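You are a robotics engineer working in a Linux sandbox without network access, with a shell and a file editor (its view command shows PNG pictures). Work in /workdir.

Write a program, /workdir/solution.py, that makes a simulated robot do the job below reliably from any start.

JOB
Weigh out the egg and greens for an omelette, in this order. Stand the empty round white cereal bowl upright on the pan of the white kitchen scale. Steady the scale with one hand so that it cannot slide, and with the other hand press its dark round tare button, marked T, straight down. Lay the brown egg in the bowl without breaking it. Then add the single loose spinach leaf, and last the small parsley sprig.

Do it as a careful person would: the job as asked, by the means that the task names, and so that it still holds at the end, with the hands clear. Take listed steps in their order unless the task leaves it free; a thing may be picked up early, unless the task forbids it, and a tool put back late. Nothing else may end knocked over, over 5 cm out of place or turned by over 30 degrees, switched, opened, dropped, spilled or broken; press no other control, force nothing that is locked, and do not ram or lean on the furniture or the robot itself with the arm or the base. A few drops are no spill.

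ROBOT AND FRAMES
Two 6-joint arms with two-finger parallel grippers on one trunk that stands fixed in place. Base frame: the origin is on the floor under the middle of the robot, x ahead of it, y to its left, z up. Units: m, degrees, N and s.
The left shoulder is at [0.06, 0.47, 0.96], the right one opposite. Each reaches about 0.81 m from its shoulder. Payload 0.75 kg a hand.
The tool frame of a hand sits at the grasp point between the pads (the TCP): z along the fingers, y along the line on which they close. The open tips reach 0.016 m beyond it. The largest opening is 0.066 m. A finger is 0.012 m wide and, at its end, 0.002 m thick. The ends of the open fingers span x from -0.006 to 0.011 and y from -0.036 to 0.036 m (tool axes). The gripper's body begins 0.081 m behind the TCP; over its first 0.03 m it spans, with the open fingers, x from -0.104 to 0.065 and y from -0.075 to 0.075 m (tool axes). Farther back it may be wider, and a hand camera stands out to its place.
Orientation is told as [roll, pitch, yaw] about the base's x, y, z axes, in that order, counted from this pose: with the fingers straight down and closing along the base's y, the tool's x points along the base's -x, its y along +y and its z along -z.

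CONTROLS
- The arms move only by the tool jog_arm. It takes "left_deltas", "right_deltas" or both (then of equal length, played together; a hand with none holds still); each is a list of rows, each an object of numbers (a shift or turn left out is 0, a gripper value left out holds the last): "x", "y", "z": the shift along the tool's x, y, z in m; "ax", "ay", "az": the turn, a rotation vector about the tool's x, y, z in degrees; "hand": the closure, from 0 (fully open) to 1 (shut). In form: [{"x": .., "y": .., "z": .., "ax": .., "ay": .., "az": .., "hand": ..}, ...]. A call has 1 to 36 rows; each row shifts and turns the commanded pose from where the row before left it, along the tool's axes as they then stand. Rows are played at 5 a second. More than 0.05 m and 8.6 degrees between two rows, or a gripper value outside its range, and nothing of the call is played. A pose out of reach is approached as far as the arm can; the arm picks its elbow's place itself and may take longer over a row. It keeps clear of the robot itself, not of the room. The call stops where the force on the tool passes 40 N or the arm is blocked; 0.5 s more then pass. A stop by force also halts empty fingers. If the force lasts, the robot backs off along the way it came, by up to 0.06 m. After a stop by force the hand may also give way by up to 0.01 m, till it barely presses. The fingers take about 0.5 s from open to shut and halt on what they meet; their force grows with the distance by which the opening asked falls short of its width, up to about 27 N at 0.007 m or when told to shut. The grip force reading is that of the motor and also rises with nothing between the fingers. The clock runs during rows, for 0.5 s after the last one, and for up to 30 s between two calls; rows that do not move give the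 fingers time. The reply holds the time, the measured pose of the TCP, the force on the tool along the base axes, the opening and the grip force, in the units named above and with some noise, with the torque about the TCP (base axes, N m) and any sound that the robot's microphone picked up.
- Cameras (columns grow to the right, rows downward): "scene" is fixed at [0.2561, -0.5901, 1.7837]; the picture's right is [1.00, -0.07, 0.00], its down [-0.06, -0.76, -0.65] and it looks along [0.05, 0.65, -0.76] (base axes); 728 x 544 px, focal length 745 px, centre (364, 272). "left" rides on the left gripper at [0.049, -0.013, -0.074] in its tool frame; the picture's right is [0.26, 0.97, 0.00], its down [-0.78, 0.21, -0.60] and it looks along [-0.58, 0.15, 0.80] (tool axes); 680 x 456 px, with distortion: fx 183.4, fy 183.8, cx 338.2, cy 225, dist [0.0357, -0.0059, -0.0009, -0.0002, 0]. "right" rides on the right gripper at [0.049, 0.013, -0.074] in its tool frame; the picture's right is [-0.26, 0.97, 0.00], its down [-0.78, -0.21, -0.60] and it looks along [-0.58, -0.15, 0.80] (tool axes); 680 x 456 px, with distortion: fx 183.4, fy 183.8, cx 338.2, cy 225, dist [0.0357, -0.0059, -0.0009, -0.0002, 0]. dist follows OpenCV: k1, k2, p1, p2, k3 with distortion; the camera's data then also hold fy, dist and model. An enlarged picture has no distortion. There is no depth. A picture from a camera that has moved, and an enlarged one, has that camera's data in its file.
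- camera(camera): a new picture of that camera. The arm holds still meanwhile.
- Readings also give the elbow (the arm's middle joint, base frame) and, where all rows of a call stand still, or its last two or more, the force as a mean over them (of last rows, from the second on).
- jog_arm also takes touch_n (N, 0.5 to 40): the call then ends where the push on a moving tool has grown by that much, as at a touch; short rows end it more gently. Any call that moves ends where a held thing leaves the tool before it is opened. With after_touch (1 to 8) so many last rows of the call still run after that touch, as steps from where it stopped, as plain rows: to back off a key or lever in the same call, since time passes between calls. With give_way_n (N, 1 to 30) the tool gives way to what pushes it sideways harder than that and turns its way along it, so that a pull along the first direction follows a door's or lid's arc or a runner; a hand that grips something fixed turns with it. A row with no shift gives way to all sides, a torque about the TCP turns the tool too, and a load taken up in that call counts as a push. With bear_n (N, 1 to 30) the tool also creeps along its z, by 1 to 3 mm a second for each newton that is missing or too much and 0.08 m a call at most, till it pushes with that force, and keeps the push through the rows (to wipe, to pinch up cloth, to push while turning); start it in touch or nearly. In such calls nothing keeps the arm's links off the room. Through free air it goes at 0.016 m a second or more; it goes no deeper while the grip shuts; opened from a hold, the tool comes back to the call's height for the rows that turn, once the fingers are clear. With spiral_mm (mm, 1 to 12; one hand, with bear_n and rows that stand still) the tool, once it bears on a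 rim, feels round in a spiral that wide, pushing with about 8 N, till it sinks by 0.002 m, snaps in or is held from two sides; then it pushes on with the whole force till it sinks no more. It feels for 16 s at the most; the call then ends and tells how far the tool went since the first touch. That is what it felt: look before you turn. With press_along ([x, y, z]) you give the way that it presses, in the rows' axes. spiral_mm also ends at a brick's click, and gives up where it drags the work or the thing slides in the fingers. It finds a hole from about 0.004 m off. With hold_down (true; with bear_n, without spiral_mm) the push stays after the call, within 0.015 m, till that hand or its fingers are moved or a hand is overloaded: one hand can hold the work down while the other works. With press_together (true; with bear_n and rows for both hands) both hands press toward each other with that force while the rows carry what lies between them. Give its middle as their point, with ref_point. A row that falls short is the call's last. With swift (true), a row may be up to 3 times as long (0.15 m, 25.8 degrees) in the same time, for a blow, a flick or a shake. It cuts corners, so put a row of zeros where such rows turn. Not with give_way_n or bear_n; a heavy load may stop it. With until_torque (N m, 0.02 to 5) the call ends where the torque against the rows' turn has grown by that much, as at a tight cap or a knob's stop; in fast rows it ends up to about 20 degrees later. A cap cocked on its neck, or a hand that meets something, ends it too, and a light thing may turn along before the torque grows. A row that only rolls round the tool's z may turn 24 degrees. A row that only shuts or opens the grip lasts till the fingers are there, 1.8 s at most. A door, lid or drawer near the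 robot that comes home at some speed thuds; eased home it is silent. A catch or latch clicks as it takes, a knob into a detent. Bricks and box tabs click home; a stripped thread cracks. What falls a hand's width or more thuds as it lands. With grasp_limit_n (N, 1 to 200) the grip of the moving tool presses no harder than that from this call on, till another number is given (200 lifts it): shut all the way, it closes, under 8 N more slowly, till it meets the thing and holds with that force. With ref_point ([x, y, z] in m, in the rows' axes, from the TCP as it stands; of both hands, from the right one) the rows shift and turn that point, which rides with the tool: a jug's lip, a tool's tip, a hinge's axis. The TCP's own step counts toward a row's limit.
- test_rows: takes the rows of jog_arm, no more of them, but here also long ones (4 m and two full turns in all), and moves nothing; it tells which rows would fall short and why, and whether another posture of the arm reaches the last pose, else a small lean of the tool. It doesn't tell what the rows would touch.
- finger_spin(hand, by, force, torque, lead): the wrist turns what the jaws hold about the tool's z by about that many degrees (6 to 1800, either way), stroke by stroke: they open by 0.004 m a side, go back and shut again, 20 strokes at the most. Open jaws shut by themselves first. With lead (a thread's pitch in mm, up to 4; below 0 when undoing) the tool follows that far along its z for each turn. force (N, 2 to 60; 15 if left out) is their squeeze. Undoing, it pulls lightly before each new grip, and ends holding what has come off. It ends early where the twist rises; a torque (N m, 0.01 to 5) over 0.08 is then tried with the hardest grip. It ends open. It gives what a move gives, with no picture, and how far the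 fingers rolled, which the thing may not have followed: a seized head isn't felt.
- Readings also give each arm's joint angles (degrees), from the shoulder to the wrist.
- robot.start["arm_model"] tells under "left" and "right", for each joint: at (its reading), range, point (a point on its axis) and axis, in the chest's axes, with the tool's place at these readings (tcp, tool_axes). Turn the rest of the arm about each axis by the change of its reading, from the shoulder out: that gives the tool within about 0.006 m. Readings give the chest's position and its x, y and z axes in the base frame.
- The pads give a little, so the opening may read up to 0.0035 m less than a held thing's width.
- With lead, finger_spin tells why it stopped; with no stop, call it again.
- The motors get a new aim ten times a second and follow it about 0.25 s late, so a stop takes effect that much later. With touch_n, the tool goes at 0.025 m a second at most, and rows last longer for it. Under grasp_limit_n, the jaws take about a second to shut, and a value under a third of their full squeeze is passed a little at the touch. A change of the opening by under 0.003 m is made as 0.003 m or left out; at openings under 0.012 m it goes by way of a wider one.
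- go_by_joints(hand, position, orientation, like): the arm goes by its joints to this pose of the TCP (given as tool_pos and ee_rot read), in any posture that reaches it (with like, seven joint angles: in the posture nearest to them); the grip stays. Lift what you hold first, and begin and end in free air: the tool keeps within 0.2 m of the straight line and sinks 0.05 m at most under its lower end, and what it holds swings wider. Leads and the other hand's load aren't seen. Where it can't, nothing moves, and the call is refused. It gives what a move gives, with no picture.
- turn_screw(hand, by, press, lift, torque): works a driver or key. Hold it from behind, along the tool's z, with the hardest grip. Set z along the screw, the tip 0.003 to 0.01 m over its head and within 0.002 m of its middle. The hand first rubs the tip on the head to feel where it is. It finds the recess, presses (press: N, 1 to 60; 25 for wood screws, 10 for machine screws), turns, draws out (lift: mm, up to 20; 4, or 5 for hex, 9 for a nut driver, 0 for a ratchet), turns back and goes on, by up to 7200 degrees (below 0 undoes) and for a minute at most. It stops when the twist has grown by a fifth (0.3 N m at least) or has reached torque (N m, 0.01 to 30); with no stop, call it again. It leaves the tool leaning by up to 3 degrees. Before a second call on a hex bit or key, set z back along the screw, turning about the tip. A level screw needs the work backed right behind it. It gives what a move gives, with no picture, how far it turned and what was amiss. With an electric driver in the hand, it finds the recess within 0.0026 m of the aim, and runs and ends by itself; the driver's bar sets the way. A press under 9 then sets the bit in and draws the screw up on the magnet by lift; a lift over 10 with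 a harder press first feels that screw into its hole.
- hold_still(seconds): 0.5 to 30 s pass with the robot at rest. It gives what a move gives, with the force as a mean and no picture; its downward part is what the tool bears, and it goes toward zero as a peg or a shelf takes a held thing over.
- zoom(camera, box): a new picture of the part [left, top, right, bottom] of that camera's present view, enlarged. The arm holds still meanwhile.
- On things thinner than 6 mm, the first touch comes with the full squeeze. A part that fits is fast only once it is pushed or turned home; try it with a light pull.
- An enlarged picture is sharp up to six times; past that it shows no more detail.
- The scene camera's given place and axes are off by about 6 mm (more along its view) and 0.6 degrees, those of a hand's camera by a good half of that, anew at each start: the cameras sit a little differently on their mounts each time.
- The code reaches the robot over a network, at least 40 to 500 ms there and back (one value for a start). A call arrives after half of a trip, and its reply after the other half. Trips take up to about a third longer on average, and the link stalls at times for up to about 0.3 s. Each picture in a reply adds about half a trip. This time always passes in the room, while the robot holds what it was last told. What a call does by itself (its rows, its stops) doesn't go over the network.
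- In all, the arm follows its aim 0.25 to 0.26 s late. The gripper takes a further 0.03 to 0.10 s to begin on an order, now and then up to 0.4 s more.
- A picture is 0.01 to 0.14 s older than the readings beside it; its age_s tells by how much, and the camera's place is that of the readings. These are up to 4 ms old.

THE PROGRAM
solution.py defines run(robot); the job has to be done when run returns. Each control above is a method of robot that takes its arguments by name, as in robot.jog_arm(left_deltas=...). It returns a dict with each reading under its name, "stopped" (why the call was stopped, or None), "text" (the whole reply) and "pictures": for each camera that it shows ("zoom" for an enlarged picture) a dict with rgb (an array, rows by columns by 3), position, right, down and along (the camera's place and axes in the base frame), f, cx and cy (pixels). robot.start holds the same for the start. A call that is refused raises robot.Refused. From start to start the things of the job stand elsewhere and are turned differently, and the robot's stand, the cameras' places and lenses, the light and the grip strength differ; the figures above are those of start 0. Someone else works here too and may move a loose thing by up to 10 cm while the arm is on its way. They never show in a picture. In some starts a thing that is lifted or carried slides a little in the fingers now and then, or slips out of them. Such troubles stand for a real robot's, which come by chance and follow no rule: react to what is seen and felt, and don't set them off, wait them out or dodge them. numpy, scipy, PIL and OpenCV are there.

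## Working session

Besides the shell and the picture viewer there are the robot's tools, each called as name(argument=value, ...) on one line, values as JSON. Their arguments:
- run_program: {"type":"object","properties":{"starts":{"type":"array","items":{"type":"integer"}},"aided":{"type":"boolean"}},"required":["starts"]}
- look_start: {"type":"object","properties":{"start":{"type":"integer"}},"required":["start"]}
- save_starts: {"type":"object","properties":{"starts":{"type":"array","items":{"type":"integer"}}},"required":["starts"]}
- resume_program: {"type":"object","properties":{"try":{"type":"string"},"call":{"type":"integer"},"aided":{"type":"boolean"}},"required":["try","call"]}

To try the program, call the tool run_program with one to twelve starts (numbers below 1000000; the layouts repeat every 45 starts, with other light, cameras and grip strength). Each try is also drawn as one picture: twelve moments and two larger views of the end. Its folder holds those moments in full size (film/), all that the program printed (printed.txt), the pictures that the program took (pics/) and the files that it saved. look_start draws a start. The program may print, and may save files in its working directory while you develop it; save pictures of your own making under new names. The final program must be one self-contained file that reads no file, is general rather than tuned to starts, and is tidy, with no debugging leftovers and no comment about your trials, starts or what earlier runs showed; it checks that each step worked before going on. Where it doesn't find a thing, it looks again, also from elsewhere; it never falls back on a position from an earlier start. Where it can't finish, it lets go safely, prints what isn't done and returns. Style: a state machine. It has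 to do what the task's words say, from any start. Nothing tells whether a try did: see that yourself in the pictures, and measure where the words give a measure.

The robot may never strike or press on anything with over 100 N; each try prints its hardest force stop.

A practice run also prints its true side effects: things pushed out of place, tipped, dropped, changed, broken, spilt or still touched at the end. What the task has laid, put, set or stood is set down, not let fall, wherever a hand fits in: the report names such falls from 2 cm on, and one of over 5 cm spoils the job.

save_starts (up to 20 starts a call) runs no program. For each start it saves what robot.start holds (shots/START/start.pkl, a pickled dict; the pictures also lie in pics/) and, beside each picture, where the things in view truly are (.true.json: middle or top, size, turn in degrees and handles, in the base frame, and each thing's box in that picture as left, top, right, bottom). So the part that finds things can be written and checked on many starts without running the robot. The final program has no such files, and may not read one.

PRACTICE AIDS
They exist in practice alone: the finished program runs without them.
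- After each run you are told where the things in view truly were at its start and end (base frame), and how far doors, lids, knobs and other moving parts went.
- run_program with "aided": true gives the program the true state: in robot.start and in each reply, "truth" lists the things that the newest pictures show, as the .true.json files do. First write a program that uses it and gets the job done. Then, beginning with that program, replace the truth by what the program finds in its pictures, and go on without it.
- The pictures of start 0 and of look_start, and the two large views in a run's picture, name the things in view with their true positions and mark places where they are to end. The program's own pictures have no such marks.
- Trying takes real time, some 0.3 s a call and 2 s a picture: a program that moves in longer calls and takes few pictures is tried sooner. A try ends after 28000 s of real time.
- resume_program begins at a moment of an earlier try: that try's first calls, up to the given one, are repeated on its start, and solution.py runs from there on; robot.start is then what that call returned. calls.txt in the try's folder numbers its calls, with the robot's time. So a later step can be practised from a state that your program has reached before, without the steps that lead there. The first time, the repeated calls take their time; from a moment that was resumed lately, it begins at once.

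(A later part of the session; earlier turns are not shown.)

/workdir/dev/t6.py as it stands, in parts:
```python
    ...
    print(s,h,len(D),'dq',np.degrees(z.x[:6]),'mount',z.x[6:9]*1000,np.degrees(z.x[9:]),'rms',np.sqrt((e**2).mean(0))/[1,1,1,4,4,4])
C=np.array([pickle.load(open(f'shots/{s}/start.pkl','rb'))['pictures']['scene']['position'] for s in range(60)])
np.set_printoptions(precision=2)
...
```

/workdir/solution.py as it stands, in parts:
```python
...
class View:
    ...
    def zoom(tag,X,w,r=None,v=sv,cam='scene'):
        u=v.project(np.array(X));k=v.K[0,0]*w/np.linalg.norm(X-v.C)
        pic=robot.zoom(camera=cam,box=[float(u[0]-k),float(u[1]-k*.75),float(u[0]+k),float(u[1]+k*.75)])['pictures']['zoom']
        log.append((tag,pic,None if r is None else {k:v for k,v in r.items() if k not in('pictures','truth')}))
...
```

View /workdir/pics/t.png

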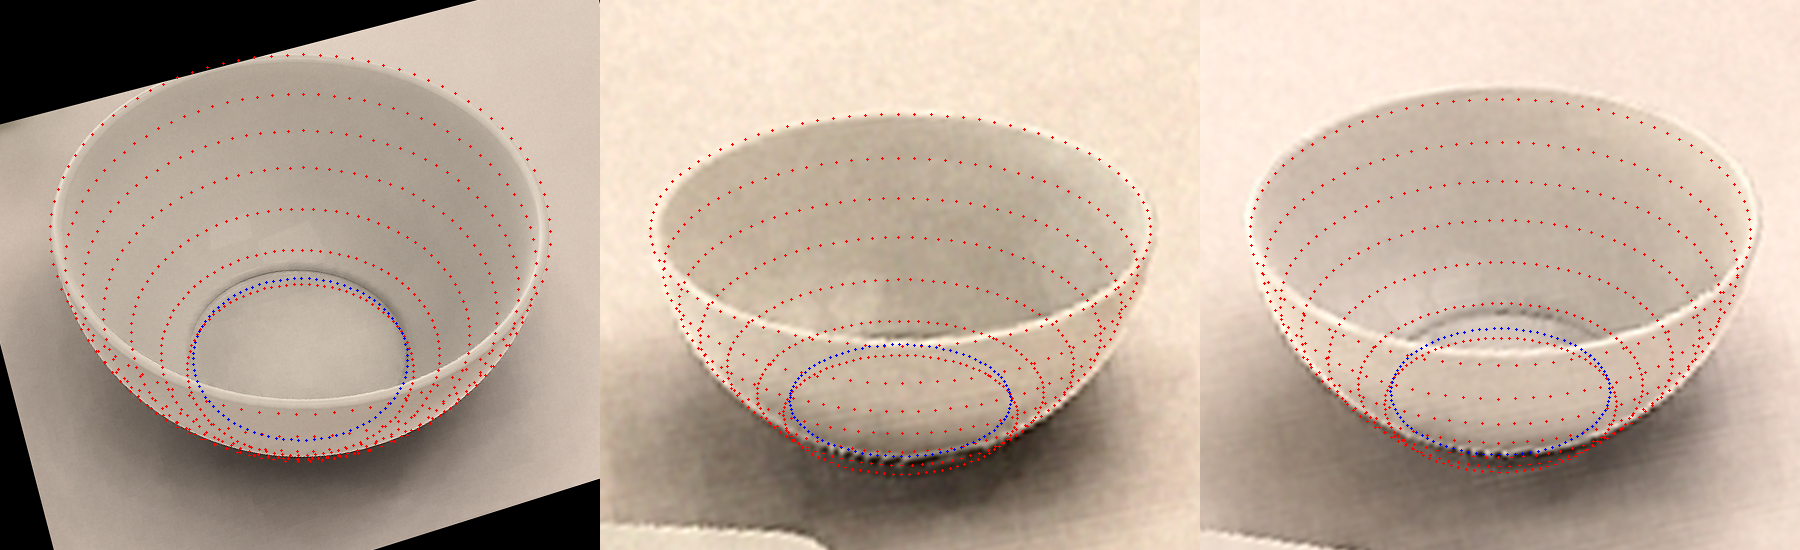

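```bash
cd /workdir; mkdir -p src; cat > src/00_head.py <<'E'
"""Weigh out an egg, a spinach leaf and a parsley sprig in a tared bowl.

The scene camera finds the things. Each arm is calibrated against the scale with its own camera,
which then guides every grasp. A state machine works through the steps and checks each of them.
Lengths are in metres and angles in radians unless a name says otherwise.
"""
from dataclasses import dataclass

import cv2
import numpy as np
from scipy import ndimage
from scipy.optimize import least_squares
from scipy.spatial.transform import Rotation

# ---------------------------------------------------------------- the things

COUNTER = 0.900
WORK_AREA = np.array([[0.17, -0.52], [0.74, 0.56]])

SCALE_TOP = COUNTER + 0.018
SCALE_HALF = np.array([0.110, 0.085])
SCALE_SLAB = 0.0058
# Places on the scale's face: u runs from its middle toward the display, v toward the button's side.
PAN = np.array([-0.018, 0.0])
PAN_HALF = np.array([0.070, 0.073])
BUTTON = np.array([0.0865, 0.055])
BUTTON_RADIUS = 0.009
BUTTON_TOP = SCALE_TOP + 0.003
DISPLAY = np.array([0.087, 0.0])
DISPLAY_HALF = np.array([0.012, 0.030])

BOWL_HEIGHT = 0.068
RIM_RADIUS = 0.073
# Radius and height above the foot, from the middle of the floor to the rim.
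BOWL_INSIDE = np.array([[0.0, 0.008], [0.034, 0.009], [0.048, 0.020], [0.058, 0.030],
                        [0.064, 0.040], [0.068, 0.052], [0.071, 0.068]])


@dataclass(frozen=True)
class Food:
    name: str
    middle: float      # height of its middle over what it lies on
    half_height: float
    area: float        # as seen from above


EGG = Food("egg", 0.020, 0.021, 0.00178)
SPINACH = Food("spinach leaf", 0.005, 0.004, 0.00165)
PARSLEY = Food("parsley sprig", 0.019, 0.014, 0.00190)
FOODS = (EGG, SPINACH, PARSLEY)

UP = np.array([0.0, 0.0, 1.0])


def rot_y(angle):
    c, s = np.cos(angle), np.sin(angle)
    return np.array([[c, 0.0, s], [0.0, 1.0, 0.0], [-s, 0.0, c]])


def rot_z(angle):
    c, s = np.cos(angle), np.sin(angle)
    return np.array([[c, -s, 0.0], [s, c, 0.0], [0.0, 0.0, 1.0]])


def turn(vector):
    return Rotation.from_rotvec(vector).as_matrix()


def turn_of(matrix):
    return Rotation.from_matrix(matrix).as_rotvec()


def heading(angle):
    return np.stack([np.cos(angle), np.sin(angle)], -1)


def bearing(vector):
    return np.arctan2(vector[1], vector[0])


def wrap(angle):
    return (angle + np.pi) % (2 * np.pi) - np.pi


def at(xy, z):
    """The point or points xy at height z."""
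    xy = np.asarray(xy, float)[..., :2]
    return np.concatenate([xy, np.broadcast_to(z, xy.shape[:-1])[..., None]], -1)


def norm(vector):
    return np.linalg.norm(vector, axis=-1)


E
cat > src/10_vision.py <<'E'
# ---------------------------------------------------------------- pictures

def blur(image, sigma):
    return cv2.GaussianBlur(image, (0, 0), sigma)


def disc(radius):
    size = 2 * max(1, int(round(radius))) + 1
    return cv2.getStructuringElement(cv2.MORPH_ELLIPSE, (size, size))


def morph(mask, operation, radius):
    return cv2.morphologyEx(mask.astype(np.uint8), operation, disc(radius)) > 0


def sample(image, pixels, outside=0.0):
    return ndimage.map_coordinates(image, [pixels[..., 1], pixels[..., 0]], order=1, cval=outside)


class View:
    """A picture together with its camera."""

    def __init__(self, picture):
        self.rgb = picture["rgb"]
        self.position = np.array(picture["position"], float)
        u, _, vt = np.linalg.svd([picture["right"], picture["down"], picture["along"]])
        self.axes = u @ vt
        self.focal = np.array([picture["f"], picture.get("fy", picture["f"])], float)
        self.middle = np.array([picture["cx"], picture["cy"]], float)
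        self.distortion = np.array(picture.get("dist", np.zeros(5)), float)
        self.size = np.array(self.rgb.shape[1::-1])

    def project(self, points):
        local = (np.asarray(points) - self.position) @ self.axes.T
        depth = np.maximum(local[..., 2], 1e-4)
        x, y = local[..., 0] / depth, local[..., 1] / depth
        k1, k2, p1, p2, k3 = self.distortion
        r2 = np.minimum(x * x + y * y, 6.0)
        gain = 1 + r2 * (k1 + r2 * (k2 + r2 * k3))
        bent = [x * gain + 2 * p1 * x * y + p2 * (r2 + 2 * x * x),
                y * gain + p1 * (r2 + 2 * y * y) + 2 * p2 * x * y]
        return np.stack(bent, -1) * self.focal + self.middle

    def shows(self, points, margin=0):
        pixels = self.project(points)
        return np.all((pixels >= margin) & (pixels <= self.size - 1 - margin), -1)

    def box(self, points):
        """The part of the picture that holds the points, or None if that is next to nothing."""
        pixels = np.clip(self.project(points), 0, self.size)
        low, high = pixels.min(0), pixels.max(0)
        return [float(v) for v in (*low, *high)] if np.all(high - low > 24) else None

    def slide(self, point, z):
        """Where the line of sight through the point reaches height z."""
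        ray = point - self.position
        return self.position + ray * (z - self.position[2]) / ray[2]


class Plan:
    """A view redrawn from above on the level plane at height z, with the counter's white as 1."""

    def __init__(self, view, area, z, step=0.001):
        self.view, self.z, self.step = view, z, step
        self.origin = np.array(area[0], float)
        xs, ys = (np.arange(area[0][i], area[1][i], step) for i in (0, 1))
        self.xy = np.stack(np.meshgrid(xs, ys), -1)
        pixels = view.project(at(self.xy, z))
        self.seen = np.all((pixels >= 1) & (pixels <= view.size - 2), -1)
        pixels = np.clip(pixels, -1, view.size).astype(np.float32)
        rgb = view.rgb.astype(np.float32)
        middle = at(np.mean(area, 0), z)
        pixels_per_step = view.focal[0] * step / norm(middle - view.position)
        if pixels_per_step > 1.3:
            rgb = blur(rgb, 0.4 * pixels_per_step)
        rgb = cv2.remap(rgb, pixels[..., 0], pixels[..., 1], cv2.INTER_LINEAR,
                        borderMode=cv2.BORDER_REPLICATE)
        self.rgb = rgb / self._white(rgb)
        red, green, blue = np.moveaxis(blur(self.rgb, 0.0006 / step), -1, 0)
        self.light = self.rgb.mean(-1)
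        self.value = np.maximum(red, green)
        self.colour = (self.value - blue) / (self.value + 0.08) * self.seen
        self.greenness = (green - red) / (self.value + 0.08)
        self.hidden = ~self.seen | self._robot()

    def _white(self, rgb):
        pixels = rgb[::3, ::3][self.seen[::3, ::3]]
        pixels = pixels[(pixels.min(1) > 0.7 * pixels.max(1)) & (pixels.max(1) > 90)]
        if len(pixels) < 30:
            return np.full(3, 200.0, np.float32)
        light = pixels.mean(1)
        low, high = np.percentile(light, [55, 90])
        return pixels[(light >= low) & (light <= high)].mean(0)

    def _robot(self):
        dark = (self.value < 0.45) & (self.colour < 0.15) & self.seen
        labels, count = ndimage.label(dark)
        large = np.bincount(labels.ravel(), minlength=count + 1) * self.step ** 2 > 0.0007
        large[labels[morph(~self.seen, cv2.MORPH_DILATE, 1)]] = True
        large[0] = False
        return morph(large[labels], cv2.MORPH_DILATE, 0.002 / self.step)

    def pick(self, image, xy, outside=0.0):
        return sample(image.astype(np.float32), (np.asarray(xy) - self.origin) / self.step, outside)


def around(xy, reach):
    return np.array([xy[:2] - reach, xy[:2] + reach])


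# ---------------------------------------------------------------- finding the food

@dataclass
class Sighting:
    xy: np.ndarray
    angle: float        # direction of its longer side
    length: float
    width: float
    whole: bool         # nothing hides a part of it
    outline: np.ndarray  # points that it covers, stalk included
    body: np.ndarray     # the same without the stalk


def food_mask(plan, food):
    coloured = plan.colour > 0.19
    if food is EGG:
        return ndimage.binary_fill_holes(coloured & (plan.greenness < -0.03) & (plan.greenness > -0.36))
    green = (plan.colour > 0.24) & (plan.greenness > -0.01) & (plan.value > 0.1)
    core = morph(green, cv2.MORPH_ERODE, 0.002 / plan.step).astype(np.float32)
    sigma = 0.005 / plan.step
    weight = blur(core, sigma)
    # Spinach is lighter and paler than parsley.
    depth = blur(core * (plan.colour - plan.value), sigma) / np.maximum(weight, 1e-6)
    spinach = (weight > 0.02) & (depth < -0.02)
    return green & (spinach if food is SPINACH else ~spinach)


def find_food(view, food, area, floor=COUNTER, step=0.001):
    """The best match for the food within the area, taken to lie at height floor, or None."""
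    plan = Plan(view, area, floor + food.middle, step)
    mask = food_mask(plan, food)
    solid = morph(morph(mask, cv2.MORPH_CLOSE, 0.0015 / step), cv2.MORPH_OPEN, 0.004 / step)
    groups, count = ndimage.label(morph(solid, cv2.MORPH_DILATE, (0.006 if food is PARSLEY else 0.001) / step))
    best, least = None, np.inf
    for label in range(1, count + 1):
        blob = solid & (groups == label)
        body = plan.xy[blob]
        xy = body.mean(0)
        # Seen at a slant, the thing's height stretches its outline along the line of sight.
        slant = (xy - view.position[:2]) / (view.position[2] - plan.z)
        stretch = food.half_height ** 2 / 4 * np.outer(slant, slant)
        spread = np.cov(body.T)
        variances, directions = np.linalg.eigh(spread - stretch)
        width, length = 4 * np.sqrt(np.maximum(variances, 1e-6))
        expected = food.area * np.sqrt(1 + np.pi * food.half_height ** 2 / food.area * (slant @ slant))
        share = len(body) * step ** 2 / expected
        if not 0.25 < share < 1.9 or length > (0.115 if food is PARSLEY else 0.085):
            continue
        near = morph(blob, cv2.MORPH_DILATE, 0.003 / step)
        rim = morph(blob, cv2.MORPH_DILATE, 0.012 / step) & ~morph(blob, cv2.MORPH_DILATE, 0.005 / step)
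        edge = np.ones_like(blob)
        edge[1:-1, 1:-1] = plan.hidden[1:-1, 1:-1]
        cut = np.count_nonzero(near & edge) * step ** 2 > 2e-5
        misfit = abs(np.log(share)) + 3 * np.mean(mask[rim]) + 0.2 * cut
        if misfit < min(least, 1.7):
            parts, _ = ndimage.label(morph(mask, cv2.MORPH_DILATE, 0.002 / step))
            outline = plan.xy[mask & np.isin(parts, parts[blob & mask])]
            best, least = Sighting(xy, bearing(directions[:, 1]), length, width,
                                   share > 0.6 and not cut, outline, body), misfit
    return best


# ---------------------------------------------------------------- finding the bowl

def rim_response(plan, centres, radius=RIM_RADIUS):
    """How much each point of rings about the centres looks like the bright rim; and if it is in view."""
    spokes = heading(np.linspace(0, 2 * np.pi, 120, endpoint=False))
    light = blur(np.log(plan.light + 0.05), 0.0007 / plan.step)
    covered = morph(plan.hidden | (plan.colour > 0.2), cv2.MORPH_DILATE, 0.003 / plan.step)
    inner, top, outer = (plan.pick(light, centres[..., None, :] + r * spokes)
                         for r in (radius - 0.004, radius, radius + 0.004))
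    seen = plan.pick(covered, centres[..., None, :] + radius * spokes, 1.0) < 0.5
    ridge = 0.6 * np.tanh((top - inner) / 0.035) + 0.4 * np.tanh((top - outer) / 0.035)
    return ridge * seen, seen


def find_bowl(view, area, floor=COUNTER):
    """The middle of the upright bowl within the area and the strength of the match, or None."""
    z, step = floor + BOWL_HEIGHT - 0.001, 0.0015
    plan = Plan(view, [area[0] - 0.085, area[1] + 0.085], z, step)
    light = np.log(plan.light + 0.05)
    fine = blur(light, 0.8) - blur(light, 3.0)
    slope = cv2.Sobel(fine, cv2.CV_32F, 1, 0) + 1j * cv2.Sobel(fine, cv2.CV_32F, 0, 1)
    size = np.abs(slope) + 1e-6
    weight = size / (size + 0.04) * ~morph(plan.hidden | (plan.colour > 0.2), cv2.MORPH_DILATE, 2)
    offsets = np.arange(-54, 55) * step
    spoke = offsets[None, :] + 1j * offsets[:, None] + 1e-9
    inner, outer = (np.exp(-0.5 * ((np.abs(spoke) - r) / 0.0013) ** 2)
                    for r in (RIM_RADIUS - 0.002, RIM_RADIUS + 0.002))
    votes = 0.0
    for power, ring in ((1, inner - 0.5 * outer), (2, 0.5 * (inner + outer))):
        field, kernel = weight * (slope / size) ** power, ring * (spoke / np.abs(spoke)) ** power
        for part in (np.real, np.imag):
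            votes = votes + cv2.filter2D(part(field).astype(np.float32), -1, part(kernel).astype(np.float32),
                                         borderType=cv2.BORDER_CONSTANT)
    votes[np.any((plan.xy < area[0]) | (plan.xy > area[1]), -1)] = 0
    peaks = (votes == ndimage.maximum_filter(votes, 15)) & (votes > 0.6 * votes.max()) & (votes > 0)
    best = None
    for xy in plan.xy[peaks][np.argsort(-votes[peaks])[:3]]:
        close = Plan(view, around(xy, 0.095), z, 0.0007)
        grid = np.stack(np.meshgrid(*[np.arange(-0.004, 0.0041, 0.0005)] * 2), -1).reshape(-1, 2)
        ridge, seen = rim_response(close, xy + grid)
        k = np.argmax(ridge.sum(1))
        strength = ridge[k].sum() / max(seen[k].sum(), 70)
        if best is None or strength > best[1]:
            best = xy + grid[k], strength
    return best


# ---------------------------------------------------------------- finding the scale

@dataclass
class Scale:
    xy: np.ndarray
    angle: float

    def place(self, uv):
        return self.xy + np.asarray(uv) @ rot_z(self.angle)[:2, :2].T

    def local(self, xy):
        return (np.asarray(xy)[..., :2] - self.xy) @ rot_z(self.angle)[:2, :2]

    def corners(self, margin=0.0):
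        return at(self.place((SCALE_HALF + margin) * [[1, 1], [1, -1], [-1, -1], [-1, 1]]), SCALE_TOP)


def box_edges(middle, half, corner, spacing):
    """Points along a rectangle's straight sides, and the outward directions there."""
    points, normals = [], []
    for axis in (0, 1):
        reach = half[1 - axis] - corner
        for side in (-1, 1):
            normal = side * np.eye(2)[axis]
            for along in np.linspace(-reach, reach, int(2 * reach / spacing) + 1):
                points.append(middle + normal * half + along * np.eye(2)[1 - axis])
                normals.append(normal)
    return np.array(points), np.array(normals)


def scale_edges():
    """The scale's edges about the middle of its face: points, outward directions and kinds."""
    spokes = heading(np.linspace(0, 2 * np.pi, 20, endpoint=False))
    parts = {"outline": box_edges(np.zeros(2), SCALE_HALF, 0.022, 0.006),
             "display": box_edges(DISPLAY, DISPLAY_HALF, 0.003, 0.0035),
             "button": (BUTTON + BUTTON_RADIUS * spokes, spokes)}
    kinds = np.concatenate([[kind] * len(points) for kind, (points, _) in parts.items()])
    points, normals = (at(np.vstack([part[i] for part in parts.values()]), 0.0) for i in (0, 1))
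    return points, normals, kinds


class ScaleFit:
    """Fits the scale's edges to a view. A pose is the middle of its face and a rotation vector."""

    POINTS, NORMALS, KINDS = scale_edges()

    def __init__(self, view, angle, bowl=None):
        self.view, self.base, self.bowl = view, rot_z(angle), bowl
        rgb = np.log(view.rgb.astype(np.float32) + 8)
        self.light = blur(rgb.mean(-1), 0.9)
        self.green = blur(rgb[..., 1] - rgb[..., 0], 1.2)
        white = np.percentile(self.light, 90)
        dark = morph(self.light < white - 0.8, cv2.MORPH_OPEN, 2)
        labels, _ = ndimage.label(dark)
        border = np.concatenate([labels[0], labels[-1], labels[:, 0], labels[:, -1]])
        coloured = blur(rgb[..., :2].max(-1) - rgb[..., 2], 1.2) > 0.4
        self.covered = morph(np.isin(labels, border[border > 0]) | coloured, cv2.MORPH_DILATE, 4).astype(np.float32)

    def edges(self, pose):
        axes = turn(pose[3:]) @ self.base
        points, normals = self.POINTS @ axes.T + pose[:3], self.NORMALS @ axes.T
        facing = np.sum((self.view.position - points) * normals, -1) > 0
        rise = np.where(self.KINDS == "button", np.where(facing, 0.0, BUTTON_TOP - SCALE_TOP),
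                        np.where((self.KINDS == "outline") & facing, -SCALE_SLAB, 0.0))
        return points + rise[:, None] * axes[:, 2], normals

    def search(self, pose, reach):
        """For each edge point its pixel and direction, how far off the likeliest edge is and its strength."""
        points, normals = self.edges(pose)
        pixels = self.view.project(points)
        along = self.view.project(points + 0.001 * np.cross(UP, normals)) - pixels
        across = along[:, ::-1] * [1, -1] / (norm(along)[:, None] + 1e-9)
        across *= np.sign(np.sum((self.view.project(points + 0.001 * normals) - pixels) * across, -1))[:, None]
        offsets = np.arange(-reach - 1, reach + 1.1, 0.5)
        line = pixels[:, None] + offsets[None, :, None] * across[:, None]
        light, green = (v[:, 4:] - v[:, :-4] for v in (sample(self.light, line), sample(self.green, line)))
        kinds = self.KINDS[:, None]
        strength = np.where(kinds == "outline", -0.6 * light - 2 * green,
                            np.where(kinds == "display", 0.3 * np.clip(light, -0.3, 0.1) - 2 * green, 0.4 * light))
        offsets = offsets[2:-2]
        best = np.argmax(strength * np.exp(-0.3 * (offsets / reach) ** 2), 1)
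        clear = sample(self.covered, line, 1.0).max(1) < 0.5
        if self.bowl is not None:
            for z, radius in ((self.bowl[2] + BOWL_HEIGHT, 0.083), (self.bowl[2] + 0.03, 0.072)):
                ray = points - self.view.position
                passing = self.view.position + ray * ((z - self.view.position[2]) / ray[:, 2:])
                clear &= norm(passing[:, :2] - self.bowl[:2]) > radius
        return pixels, across, offsets[best], strength[np.arange(len(best)), best] * clear

    def score(self, pose):
        return np.mean(np.clip(self.search(pose, 1.5)[3] / 0.04, 0, 1))

    def refine(self, pose, slack, reaches):
        """slack tells, for each of the pose's six numbers, how far it may stray; 0 pins it."""
        free = slack > 0
        first = pose.copy()

        def posed(values):
            return first + np.eye(6)[:, free] @ (values * slack[free])

        values = np.zeros(np.count_nonzero(free))
        for reach in reaches:
            pixels, across, offset, strength = self.search(posed(values), reach)
            weight = np.clip(strength / 0.03, 0, 1) * (strength > 0.008)
            target = pixels + across * offset[:, None]

            def residuals(v):
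                miss = np.sum((self.view.project(self.edges(posed(v))[0]) - target) * across, -1)
                return np.concatenate([miss * weight, 0.5 * v])

            values = least_squares(residuals, values, loss="cauchy", f_scale=reach / 3, max_nfev=8).x
        return posed(values)


def scale_guesses(view, area):
    """Poses of the scale that a dark round button with a display beside it suggests, best first."""
    plan = Plan(view, area, SCALE_TOP + 0.001)
    white = blur(cv2.morphologyEx(blur(plan.light, 1.0), cv2.MORPH_CLOSE, disc(18)), 4.0)
    dark = np.clip(1 - plan.light / (white + 1e-3), 0, 1) * (plan.colour < 0.2) * ~plan.hidden
    radius = norm(np.stack(np.meshgrid(*[np.arange(-17, 18)] * 2), -1))
    spot, ring = radius < 8, (radius > 13) & (radius < 17)
    spots = cv2.filter2D(dark.astype(np.float32), -1, (spot / spot.sum() - 1.5 * ring / ring.sum()).astype(np.float32))
    peaks = (spots == ndimage.maximum_filter(spots, 21)) & (spots > 0.2)
    edge, outward = box_edges(DISPLAY - BUTTON, DISPLAY_HALF, 0.005, 0.005)
    tint = np.clip(plan.greenness, -0.2, 0.2) * (plan.colour < 0.2) * 3 + np.minimum(dark, 0.25)
    angles = np.radians(np.arange(0, 360, 2.0))
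    turns = np.stack([rot_z(a)[:2, :2].T for a in angles])
    guesses = []
    for xy, spot_score in zip(plan.xy[peaks], spots[peaks]):
        inside, outside = (plan.pick(tint, xy + (edge + d * outward) @ turns) for d in (-0.004, 0.005))
        contrast = np.clip(inside - outside, -0.3, 0.3).mean(1)
        k = np.argmax(contrast)
        if contrast[k] > 0.06:
            guesses.append((contrast[k] + 0.3 * spot_score, Scale(xy - BUTTON @ turns[k], angles[k])))
    return [scale for _, scale in sorted(guesses, key=lambda guess: -guess[0])[:3]]


def pixels_per_metre(view, xy):
    return view.focal[0] / max((at(xy, SCALE_TOP) - view.position) @ view.axes[2], 0.05)


def find_scale(view, area, bowl=None):
    """The scale, lying flat with its button within the area, and the strength of the match; or None."""
    best = None
    for guess in scale_guesses(view, area):
        fit = ScaleFit(view, guess.angle, bowl)
        reaches = np.maximum(np.array([0.008, 0.005, 0.003, 0.0015]) * pixels_per_metre(view, guess.xy), 2)
        pose = fit.refine(np.r_[guess.xy, SCALE_TOP, 0, 0, 0], np.array([0.01, 0.01, 0, 0, 0, 0.1]), reaches)
        score = fit.score(pose)
        if best is None or score > best[1]:
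            best = Scale(pose[:2], guess.angle + pose[5]), score
    return best


E
cat > dev/lib.py <<'E'
import glob,pickle,json,sys,time
for _f in sorted(glob.glob('/workdir/src/*.py')): exec(compile(open(_f).read(),_f,'exec'))
np.set_printoptions(suppress=True,linewidth=200,precision=2)
def shot(s):
    d=pickle.load(open(f'/workdir/shots/{s}/start.pkl','rb'));T={}
    for c in('left','right','scene'):
        for t in json.load(open(f'/workdir/shots/{s}/pics/000_{c}.true.json'))['things']: T[t['name']]=t
    return d,T
E
cat > dev/v1.py <<'E'
exec(open('dev/lib.py').read())
rows=[];t0=time.time()
for s in range(100):
    d,T=shot(s);v=View(d['pictures']['scene']);o=f'{s}'
    sc=find_scale(v,WORK_AREA);c=np.array(T['kitchen scale']['centre'][:2])
    if sc is None: print(s,'NO SCALE');continue
    off=sc[0].xy-c;da=np.degrees(wrap(sc[0].angle-np.radians(T['kitchen scale']['yaw']-90)))
    b=find_bowl(v,WORK_AREA);eb=norm(b[0]-T['cereal bowl']['centre'][:2]-off)*1000
    row=[s,norm(off)*1000,da,sc[1],eb,b[1]]
    for f in FOODS:
        g=find_food(v,f,WORK_AREA)
        if g is None: row+=[999,0,0,0,0];continue
        row+=[norm(g.xy-T[f.name]['centre'][:2]-off)*1000,g.length*1000,g.width*1000,np.degrees(wrap(2*(g.angle-np.radians(T[f.name]['yaw']))))/2,g.whole]
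    rows.append(row)
    if row[1]>30 or abs(da)>2 or eb>9 or row[6]>9 or row[11]>12 or row[16]>30 or b[1]<0.35 or sc[1]<0.45: print(np.array(row))
print(time.time()-t0)
print(np.percentile(rows,[0,5,50,95,100],axis=0))
E
python3 dev/v1.py | sed 's/  */ /g'
```

```text
[ 3. 16.97 0.9 0.99 4.76 0.75 3.18 53.35 41.29 -88.22 1. 3.58 47.37 37.8 -17.6 1. 32.24 72.85 30.54 81.49 1. ]
[16. 20.8 0.25 0.99 5.27 0.42 9.26 54.97 43.87 89.48 1. 11.84 60.07 41.12 2.93 1. 29.12 77.94 35.34 79.09 1. ]
[17. 2.15 0.3 0.81 5.05 0.57 1.29 56.41 42.8 84.37 1. 5.55 62.89 40.85 -2.5 1. 30.24 85.71 34.65 79.69 0. ]
[ 18. 7.19 0.32 0.85 4.55 0.62 8.1 54.56 38.17 -80.94 1. 6.77 40.13 31.21 67.84 1. 32.61 71.63 30.85 82.48 1. ]
[ 30. 13.74 -0.54 0.98 4.06 0.77 8.13 50.82 41.66 -86.13 1. 7.31 45.92 36.97 -21.79 1. 34.89 77.42 33.2 80.57 0. ]
[ 31. 10.37 -0.11 0.96 2.54 0.71 2.08 50.57 41.62 -84.48 1. 2.71 52.75 37.97 -22.7 1. 30.22 73.66 31.51 80.82 1. ]
[ 41. 14.2 -1.14 0.95 6.01 0.87 5.76 59.01 41.86 -87.08 1. 8.54 59.79 39.61 -16.21 1. 30.96 78.45 34.2 79.93 0. ]
[ 54. 6.62 0.21 0.94 9.09 0.77 5.46 50.71 42.16 -86.08 1. 4.01 55.24 38.09 18.97 1. 25.95 83.55 33.41 78.17 0. ]
[ 58. 8.82 -0.49 0.99 0.64 0.89 9.34 51.04 41.69 -83.94 1. 4.39 47.53 39.2 6.39 1. 31.84 72.45 30.38 82.23 1. ]
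[ 66. 10.59 -0.18 0.93 1.3 0.73 2.38 56.67 41.68 -89.64 1. 2.71 59.32 40.13 2.83 1. 30.13 80.9 33.8 78.62 0. ]
[ 74. 7.18 -0.67 0.98 4.01 0.67 3.31 51.77 42.4 -86.54 1. 5.46 61.02 40.69 -5.18 1. 34.08 75.61 33.84 78.78 1. ]
[ 77. 5.33 0.44 1. 4.59 0.76 7.07 52.14 41.67 -80.1 1. 8.58 50.43 37.41 -16.88 1. 31.78 76.27 32.91 81.31 0. ]
[ 84. 5.06 0. 0.94 2.3 0.73 1.86 54.72 45.23 -68.01 0. 4.16 53.35 38.02 -20.07 1. 34.72 72.7 32.14 79.91 1. ]
[ 93. 12.89 0.46 0.94 2.67 0.66 3.61 51.41 40.82 -87.94 1. 3.81 43.94 38.41 -26.71 1. 32.32 72.08 34.29 81.79 1. ]
80.66211819648743
[[ 0. 0.23 -1.14 0.78 0.31 0.4 0.38 47.18 30.36 -89.87 0. 0.69 40.13 31.21 -36.86 0. 14.53 40.8 16.7 -85.42 0. ]
 [ 4.95 2.7 -0.58 0.86 0.7 0.49 0.73 50.34 38.94 -89.32 0.95 1.29 43.75 35.63 -26.48 0. 19.68 67.4 30.43 72.52 0. ]
 [ 49.5 9.64 0.15 0.96 3.08 0.78 2.91 54.61 41.72 -79.57 1. 4.12 52.75 39.14 -4.15 1. 25. 74.93 34.18 79.92 0. ]
 [ 94.05 18.66 0.84 1. 7. 0.99 7.42 58.07 44.05 89.63 1. 8.54 62.54 41.01 19. 1. 32.25 82.88 39.73 83.1 1. ]
 [ 99. 24.33 1.34 1. 9.09 0.99 9.34 64.08 46.67 89.97 1. 11.84 73.3 41.95 67.84 1. 34.89 87.26 45.95 84.85 1. ]]
```

```bash
cd /workdir; python3 - <<'E'
s=open('src/10_vision.py').read()
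old=s[s.index('def scale_guesses'):s.index('def pixels_per_metre')]
new='''def dark_spots(plan):
    """How dark the plan is against its surroundings, and the button-like spots in it, best first."""
    white = blur(cv2.morphologyEx(blur(plan.light, 1.0), cv2.MORPH_CLOSE, disc(18)), 4.0)
    dark = (np.clip(1 - plan.light / (white + 1e-3), 0, 1) * (plan.colour < 0.2) * ~plan.hidden).astype(np.float32)
    radius = norm(np.stack(np.meshgrid(*[np.arange(-17, 18)] * 2), -1))
    spot, ring = radius < 8, (radius > 13) & (radius < 17)
    match = cv2.filter2D(dark, -1, (spot / spot.sum() - 1.5 * ring / ring.sum()).astype(np.float32))
    peaks = (match == ndimage.maximum_filter(match, 21)) & (match > 0.2)
    return dark, sorted(zip(plan.xy[peaks], match[peaks]), key=lambda pair: -pair[1])


def scale_guesses(view, area):
    """Poses of the scale that a dark round button with a display beside it suggests, best first."""
    plan = Plan(view, area, SCALE_TOP + 0.001)
    dark, spots = dark_spots(plan)
    edge, outward = box_edges(DISPLAY - BUTTON, DISPLAY_HALF, 0.005, 0.005)
    tint = np.clip(plan.greenness, -0.2, 0.2) * (plan.colour < 0.2) * 3 + np.minimum(dark, 0.25)
    angles = np.radians(np.arange(0, 360, 2.0))
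    turns = np.stack([rot_z(a)[:2, :2].T for a in angles])
    guesses = []
    for xy, match in spots:
        inside, outside = (plan.pick(tint, xy + (edge + d * outward) @ turns) for d in (-0.004, 0.005))
        contrast = np.clip(inside - outside, -0.3, 0.3).mean(1)
        k = np.argmax(contrast)
        if contrast[k] > 0.06:
            guesses.append((contrast[k] + 0.3 * match, Scale(xy - BUTTON @ turns[k], angles[k])))
    return [scale for _, scale in sorted(guesses, key=lambda guess: -guess[0])[:3]]


'''
s=s.replace(old,new)
old=s[s.index('    def score(self, pose):'):s.index('def dark_spots')]
new='''    def score(self, pose, reach=0.001):
        """The share of the edges that are found within reach of where the pose puts them."""
        return np.mean(np.clip(self.search(pose, self.in_pixels(pose, reach))[3] / 0.04, 0, 1))

    def in_pixels(self, pose, length):
        depth = max((pose[:3] - self.view.position) @ self.view.axes[2], 0.05)
        return max(1.5, round(2 * length * self.view.focal[0] / depth) / 2)

    def refine(self, pose, slack, reaches):
        """The fitted pose and its covariance. slack tells how far each of its numbers may stray; 0 pins it."""
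        basis = np.diag(slack)[:, slack > 0]
        values = np.zeros(basis.shape[1])
        for length in reaches:
            reach = self.in_pixels(pose, length)
            pixels, across, offset, strength = self.search(pose + basis @ values, reach)
            weight = np.clip(strength / 0.03, 0, 1) * (strength > 0.008)
            target = pixels + across * offset[:, None]

            def residuals(v):
                miss = np.sum((self.view.project(self.edges(pose + basis @ v)[0]) - target) * across, -1)
                return np.concatenate([miss * weight, 0.5 * v])

            result = least_squares(residuals, values, loss="cauchy", f_scale=reach / 3, max_nfev=8)
            values = result.x
        # Neighbouring edge points err together, so each counts as known to a few pixels only.
        information = result.jac.T @ result.jac / 2.5 ** 2 + 0.01 * np.eye(len(values))
        return pose + basis @ values, basis @ np.linalg.inv(information) @ basis.T


'''
s=s.replace(old,new)
s=s[:s.index('def pixels_per_metre')]+'''def find_scale(view, area, bowl=None):
    """The scale, lying flat with its button within the area, and the strength of the match; or None."""
    best = None
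    for guess in scale_guesses(view, area):
        fit = ScaleFit(view, guess.angle, bowl)
        pose, _ = fit.refine(np.r_[guess.xy, SCALE_TOP, 0, 0, 0], np.array([0.01, 0.01, 0, 0, 0, 0.1]),
                             (0.008, 0.005, 0.003, 0.0015))
        score = fit.score(pose)
        if best is None or score > best[1]:
            best = Scale(pose[:2], guess.angle + pose[5]), score
    return best


def sight_scale(view, scale, bowl=None):
    """Where the known scale seems to be in a view whose camera may be some degrees off.

    Gives the pose, its covariance and the strength of the match.
    """
    fit = ScaleFit(view, scale.angle, bowl)
    middle, button = at(scale.xy, SCALE_TOP), at(scale.place(BUTTON), SCALE_TOP + 0.001)
    starts = [np.r_[middle, 0, 0, 0]]
    for xy, _ in dark_spots(Plan(view, around(button, 0.11), button[2]))[1][:3]:
        expected, seen = (ray / norm(ray) for ray in (button - view.position, at(xy, button[2]) - view.position))
        swings = [turn(seen * roll) @ turn(np.cross(expected, seen)) for roll in np.radians(np.arange(-10, 11, 2))]
        poses = [np.r_[view.position + swing @ (middle - view.position), turn_of(swing)] for swing in swings]
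        starts += sorted(poses, key=lambda pose: -fit.score(pose, 0.004))[:2]
    slack = np.array([0.015, 0.015, 0.015, 0.05, 0.05, 0.05])
    fits = [fit.refine(start, slack, (0.008, 0.005, 0.003, 0.002, 0.0015)) for start in starts]
    return max(((pose, covariance, fit.score(pose)) for pose, covariance in fits), key=lambda result: result[2])


def find_mount(view, tcp, axes, opening):
    """How far the hand's camera sits from its given place (tool axes), told by the open fingertips; or None."""
    step = 0.0002
    xs, ys = np.arange(-0.016, 0.028, step), np.arange(0.0, 0.058, step)
    corners = []
    for side in (-1, 1):
        points = at(np.stack(np.meshgrid(xs, side * ys), -1), TIP) @ axes.T + tcp
        value = sample(blur(view.rgb.max(-1).astype(np.float32), 0.6), view.project(points))
        finger_level, back_level = np.percentile(value, [4, 70])
        labels, count = ndimage.label(value < (finger_level + back_level) / 2)
        if back_level < finger_level + 60 or count == 0:
            return None
        rows, columns = np.nonzero(labels == 1 + np.argmax(np.bincount(labels.ravel())[1:]))
        end = rows < rows.min() + 0.004 / step
        if rows.min() == 0 or columns.max() == len(xs) - 1 or columns.max() - columns[end].max() > 0.001 / step:
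            return None
        corners.append([xs[columns[end].max()], side * ys[rows.min()]])
    corners = np.array(corners)
    camera = (view.position - tcp) @ axes
    ratio = opening / (corners[1, 1] - corners[0, 1])
    seen = at(corners.mean(0), TIP) - camera
    offset = np.array([TIP_HALF_WIDTH, 0.0, TIP]) - ratio * seen - camera
    return offset if abs(corners[0, 0] - corners[1, 0]) < 0.002 and norm(offset) < 0.018 else None


'''
open('src/10_vision.py','w').write(s)
s=open('src/00_head.py').read()
s=s.replace('''UP = np''','''# ---------------------------------------------------------------- the robot

SHOULDERS = {"left": np.array([0.06, 0.47, 0.96]), "right": np.array([0.06, -0.47, 0.96])}
UPPER_ARM = np.array([0.06, 0.0, 0.30])
FOREARM = 0.30
HAND = 0.20
TIP = 0.016
TIP_HALF_WIDTH = 0.006
FULL_OPENING = 0.066
FINGERS_DOWN = np.diag([-1.0, 1.0, -1.0])

# ---------------------------------------------------------------- geometry

UP = np''')
open('src/00_head.py','w').write(s)
E
cat > src/20_arm.py <<'E'
# ---------------------------------------------------------------- kinematics

@dataclass
class Pose:
    point: np.ndarray
    axes: np.ndarray

    def shifted(self, vector):
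        return Pose(self.point + vector, self.axes)

    def backed(self, distance):
        """Drawn back along the fingers."""
        return self.shifted(-distance * self.axes[:, 2])

    def carry(self, local):
        return self.point + np.asarray(local) @ self.axes.T

    def local(self, points):
        return (np.asarray(points) - self.point) @ self.axes

    def toward(self, other, share):
        return Pose(self.point + share * (other.point - self.point),
                    self.axes @ turn(share * turn_of(self.axes.T @ other.axes)))

    def gap(self, other):
        return norm(other.point - self.point), norm(turn_of(self.axes.T @ other.axes))


def arm_points(side, joints):
    """Elbow, wrist and the tool's pose."""
    waist = rot_z(joints[0])
    elbow = SHOULDERS[side] + waist @ rot_y(joints[1]) @ UPPER_ARM
    forearm = waist @ rot_y(joints[1] + joints[2])
    wrist = elbow + FOREARM * forearm[:, 2]
    axes = forearm @ rot_z(joints[3]) @ rot_y(joints[4]) @ rot_z(joints[5])
    return elbow, wrist, Pose(wrist + HAND * axes[:, 2], axes)


def forward(side, joints):
    return arm_points(side, joints)[2]


def inverse(side, pose):
    """Joints with the elbow up; a pose out of reach gives the stretched arm."""
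    wrist = pose.point - HAND * pose.axes[:, 2] - SHOULDERS[side]
    upper, kink = norm(UPPER_ARM), np.arctan2(UPPER_ARM[0], UPPER_ARM[2])
    bend = np.arccos(np.clip((wrist @ wrist - upper ** 2 - FOREARM ** 2) / (2 * upper * FOREARM), -1, 1))
    waist = bearing(wrist)
    shoulder = (np.arctan2(norm(wrist[:2]), wrist[2]) - kink
                - np.arctan2(FOREARM * np.sin(bend), upper + FOREARM * np.cos(bend)))
    rest = (rot_z(waist) @ rot_y(shoulder + bend + kink)).T @ pose.axes
    return np.array([waist, shoulder, bend + kink, np.arctan2(rest[1, 2], rest[0, 2]),
                     np.arccos(np.clip(rest[2, 2], -1, 1)), np.arctan2(rest[2, 1], -rest[2, 0])])


def tool_axes(facing, lean=0.0, lean_toward=None):
    """Fingers down with the camera looking toward the bearing facing, then their tips swung out by lean."""
    toward = facing if lean_toward is None else lean_toward
    return turn(-lean * at(heading(toward + np.pi / 2), 0.0)) @ rot_z(facing) @ FINGERS_DOWN


# ---------------------------------------------------------------- an arm

class Arm:
    """Moves one arm in true coordinates: corrects its readings and takes up its joints' dead bands."""

    # How far a command must lead each joint to move it down and up in angle.
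    LEAD_LOW = np.radians([-0.15, -1.7, -0.25, -0.2, -0.3, -0.2])
    LEAD_HIGH = np.radians([0.15, 0.0, 0.45, 0.2, 0.2, 0.2])
    JOINT_LOW = np.radians([-150, -95, 29, -150, 15, -168])
    JOINT_HIGH = np.radians([150, 64, 160, 150, 122, 168])

    def __init__(self, robot, side):
        self.robot, self.side = robot, side
        self.shoulder = SHOULDERS[side]
        self.offsets, self.shift, self.mount = np.zeros(6), np.zeros(3), np.zeros(3)
        self.sightings = []
        self.lead = np.zeros(6)
        self.take(robot.start)

    def take(self, reply):
        self.reply = reply
        self.stopped = reply["stopped"]
        roll_pitch_yaw = Rotation.from_euler("xyz", reply[f"{self.side}_ee_rot"], degrees=True)
        self.read = Pose(np.array(reply[f"{self.side}_tool_pos"]), roll_pitch_yaw.as_matrix() @ FINGERS_DOWN)
        self.joints = inverse(self.side, self.read)
        self.opening = reply[f"{self.side}_opening"]
        self.force = np.array(reply[f"{self.side}_wrist_force"])

    @property
    def pose(self):
        return self.pose_at(self.joints)

    def pose_at(self, joints):
        return forward(self.side, joints + self.offsets).shifted(self.shift)

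    def joints_for(self, pose):
        return inverse(self.side, pose.shifted(-self.shift)) - self.offsets

    def reaches(self, pose, spare=0.0):
        """Whether the pose is within the joints' ranges, with the elbow bent by spare more than needed."""
        joints = self.joints_for(pose)
        joints[2] -= spare
        return bool(np.all((joints > self.JOINT_LOW) & (joints < self.JOINT_HIGH)))

    def outward(self, xy):
        return bearing(xy[:2] - self.shoulder[:2])

    # ---- moving

    def jog(self, rows, **options):
        """Play rows in as few calls as possible; tell whether they ran to their end."""
        for first in range(0, len(rows), 36):
            self.take(self.robot.jog_arm(**{f"{self.side}_deltas": rows[first:first + 36]}, **options))
            if self.stopped:
                self.lead = np.zeros(6)
                return False
        return True

    def follow(self, path, **options):
        """Go through the joint positions, one for each row, with the command leading them as needed."""
        joints, rows = self.joints, []
        command = forward(self.side, joints + self.lead)
        for target in path:
            self.lead = np.clip(self.lead + 4 * (target - joints), self.LEAD_LOW, self.LEAD_HIGH)
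            joints, goal = target, forward(self.side, target + self.lead)
            distance, angle = command.gap(goal)
            count = int(max(distance / 0.048, angle / np.radians(8.4))) + 1
            for left in range(count, 0, -1):
                after = command.toward(goal, 1 / left)
                numbers = [*command.local(after.point), *np.degrees(turn_of(command.axes.T @ after.axes))]
                rows.append(dict(zip(("x", "y", "z", "ax", "ay", "az"), map(float, numbers))))
                command = after
        return self.jog(rows, **options)

    def line(self, start, goal, step):
        """Joint positions along a straight line that is entered and left gently."""
        distance, angle = start.gap(goal)
        count = int(max(distance / step, angle / np.radians(250 * step))) + 2
        shares = np.arange(1, count + 1) / count
        return [self.joints_for(start.toward(goal, s)) for s in shares + 0.4 * (shares ** 2 * (3 - 2 * shares) - shares)]

    def move(self, *goals, step=0.025, **options):
        starts = (self.pose,) + goals[:-1]
        return self.follow([j for start, goal in zip(starts, goals) for j in self.line(start, goal, step)], **options)

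    def swing(self, goal, step=0.03):
        """Go to the pose round the shoulder, with all other joints sharing the way evenly."""
        start, end = self.joints, self.joints_for(goal)
        trace = [forward(self.side, start + s * (end - start)) for s in np.linspace(0, 1, 9)]
        distance, angle = np.sum([a.gap(b) for a, b in zip(trace, trace[1:])], 0)
        count = int(max(distance / step, angle / np.radians(250 * step))) + 2
        shares = np.arange(1, count + 1) / count
        return self.follow([start + s * (end - start) for s in shares + 0.4 * (shares ** 2 * (3 - 2 * shares) - shares)])

    def settle(self, goal, within=0.002, tries=3):
        """Correct small misses."""
        for _ in range(tries):
            if norm(self.pose.point - goal.point) < within or not self.move(goal):
                break
        return not self.stopped

    def set_opening(self, opening, rest=1, **options):
        closure = float(np.clip(1 - opening / FULL_OPENING, 0, 1))
        return self.jog([{"hand": closure}] + [{}] * rest, **options)

    # ---- seeing

    def raw_view(self, points=None):
        """A picture by the hand's camera, enlarged to the points if they are given."""
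        box = None if points is None else self.corrected(self.lens()).box(points)
        if box is None:
            return View(self.robot.camera(camera=self.side)["pictures"][self.side])
        return View(self.robot.zoom(camera=self.side, box=box)["pictures"]["zoom"])

    def lens(self, pose=None):
        """The hand's camera as it would be read at the pose, with the first picture in it."""
        view = View(self.robot.start["pictures"][self.side])
        start = self.robot.start
        first = Pose(np.array(start[f"{self.side}_tool_pos"]),
                     Rotation.from_euler("xyz", start[f"{self.side}_ee_rot"], degrees=True).as_matrix() @ FINGERS_DOWN)
        pose = pose or self.read
        view.position, view.axes = pose.carry(first.local(view.position)), view.axes @ first.axes @ pose.axes.T
        return view

    def corrected(self, view):
        pose = self.pose
        view.position = pose.carry(self.read.local(view.position) + self.mount)
        view.axes = view.axes @ self.read.axes @ pose.axes.T
        return view

    def look(self, points=None):
        return self.corrected(self.raw_view(points))

    # ---- calibration

    def measure_mount(self):
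        """Find where the camera sits from how it sees the open fingertips."""
        around_tips = self.pose.carry([[x, y, TIP] for x in (-0.02, 0.03) for y in (-0.06, 0.06)])
        offset = find_mount(self.raw_view(around_tips), self.read.point, self.read.axes, self.opening)
        if offset is not None:
            self.mount = offset
        return offset is not None

    def calibrate(self, view, scale, bowl=None, least=0.5):
        """Learn the joints' offsets from one more corrected view of the scale; tell whether it was of use."""
        seen, covariance, score = sight_scale(view, scale, bowl)
        if score < least:
            return False
        pose = self.pose
        floor = np.diag([0.001] * 3 + [np.radians(0.25)] * 3) ** 2
        sightings = self.sightings + [(self.joints, pose.local(seen[:3]), pose.axes.T @ turn(seen[3:]),
                                       at(scale.xy, SCALE_TOP), np.linalg.inv(np.linalg.cholesky(covariance + floor)))]
        working = inverse(self.side, Pose(self.shoulder + [0.45, 0.0, 0.0], FINGERS_DOWN))

        def residuals(values):
            offsets, shift = values[:6], at(values[6:], 0.0)
            # However far the joints are off, the fingertips mostly are so by millimetres only.
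            drift = forward(self.side, working + offsets).point - forward(self.side, working).point
            misses = [offsets / np.radians(4), shift[:2] / 0.012, drift / 0.012]
            for joints, point, axes, middle, weight in sightings:
                hand = forward(self.side, joints + offsets).shifted(shift)
                misses.append(weight @ np.r_[hand.carry(point) - middle, turn_of(hand.axes @ axes)])
            return np.concatenate(misses)

        result = least_squares(residuals, np.r_[self.offsets, self.shift[:2]], x_scale=0.01)
        trace("calibrate", self.side, score, seen - np.r_[scale.xy, SCALE_TOP, 0, 0, 0], np.sqrt(np.diag(covariance)), result.x, result.fun)
        if 2 * result.cost > 30 + 15 * len(sightings):
            return False
        self.offsets, self.shift, self.sightings = result.x[:6], at(result.x[6:], 0.0), sightings
        return True


E
cat > dev/v2.py <<'E'
exec(open('dev/lib.py').read())
O={'left':[],'right':[]}
class R: pass
for s in range(100):
    d,T=shot(s);r=R();r.start=d
    for h in O:
        a=Arm(r,h);o=find_mount(View(d['pictures'][h]),a.read.point,a.read.axes,a.opening)
        if o is not None: O[h].append(o*1000)
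for h in O: print(h,len(O[h]),np.mean(O[h],0),np.std(O[h],0),np.abs(O[h]).max(0))
E
python3 dev/v2.py
```

```text
left 63 [-2.52 -0.05 -1.1 ] [3.05 2.09 4.07] [ 9.49  6.25 11.59]
right 66 [-2.86 -0.35  0.27] [3.   2.47 3.66] [10.93  5.92  7.97]
```

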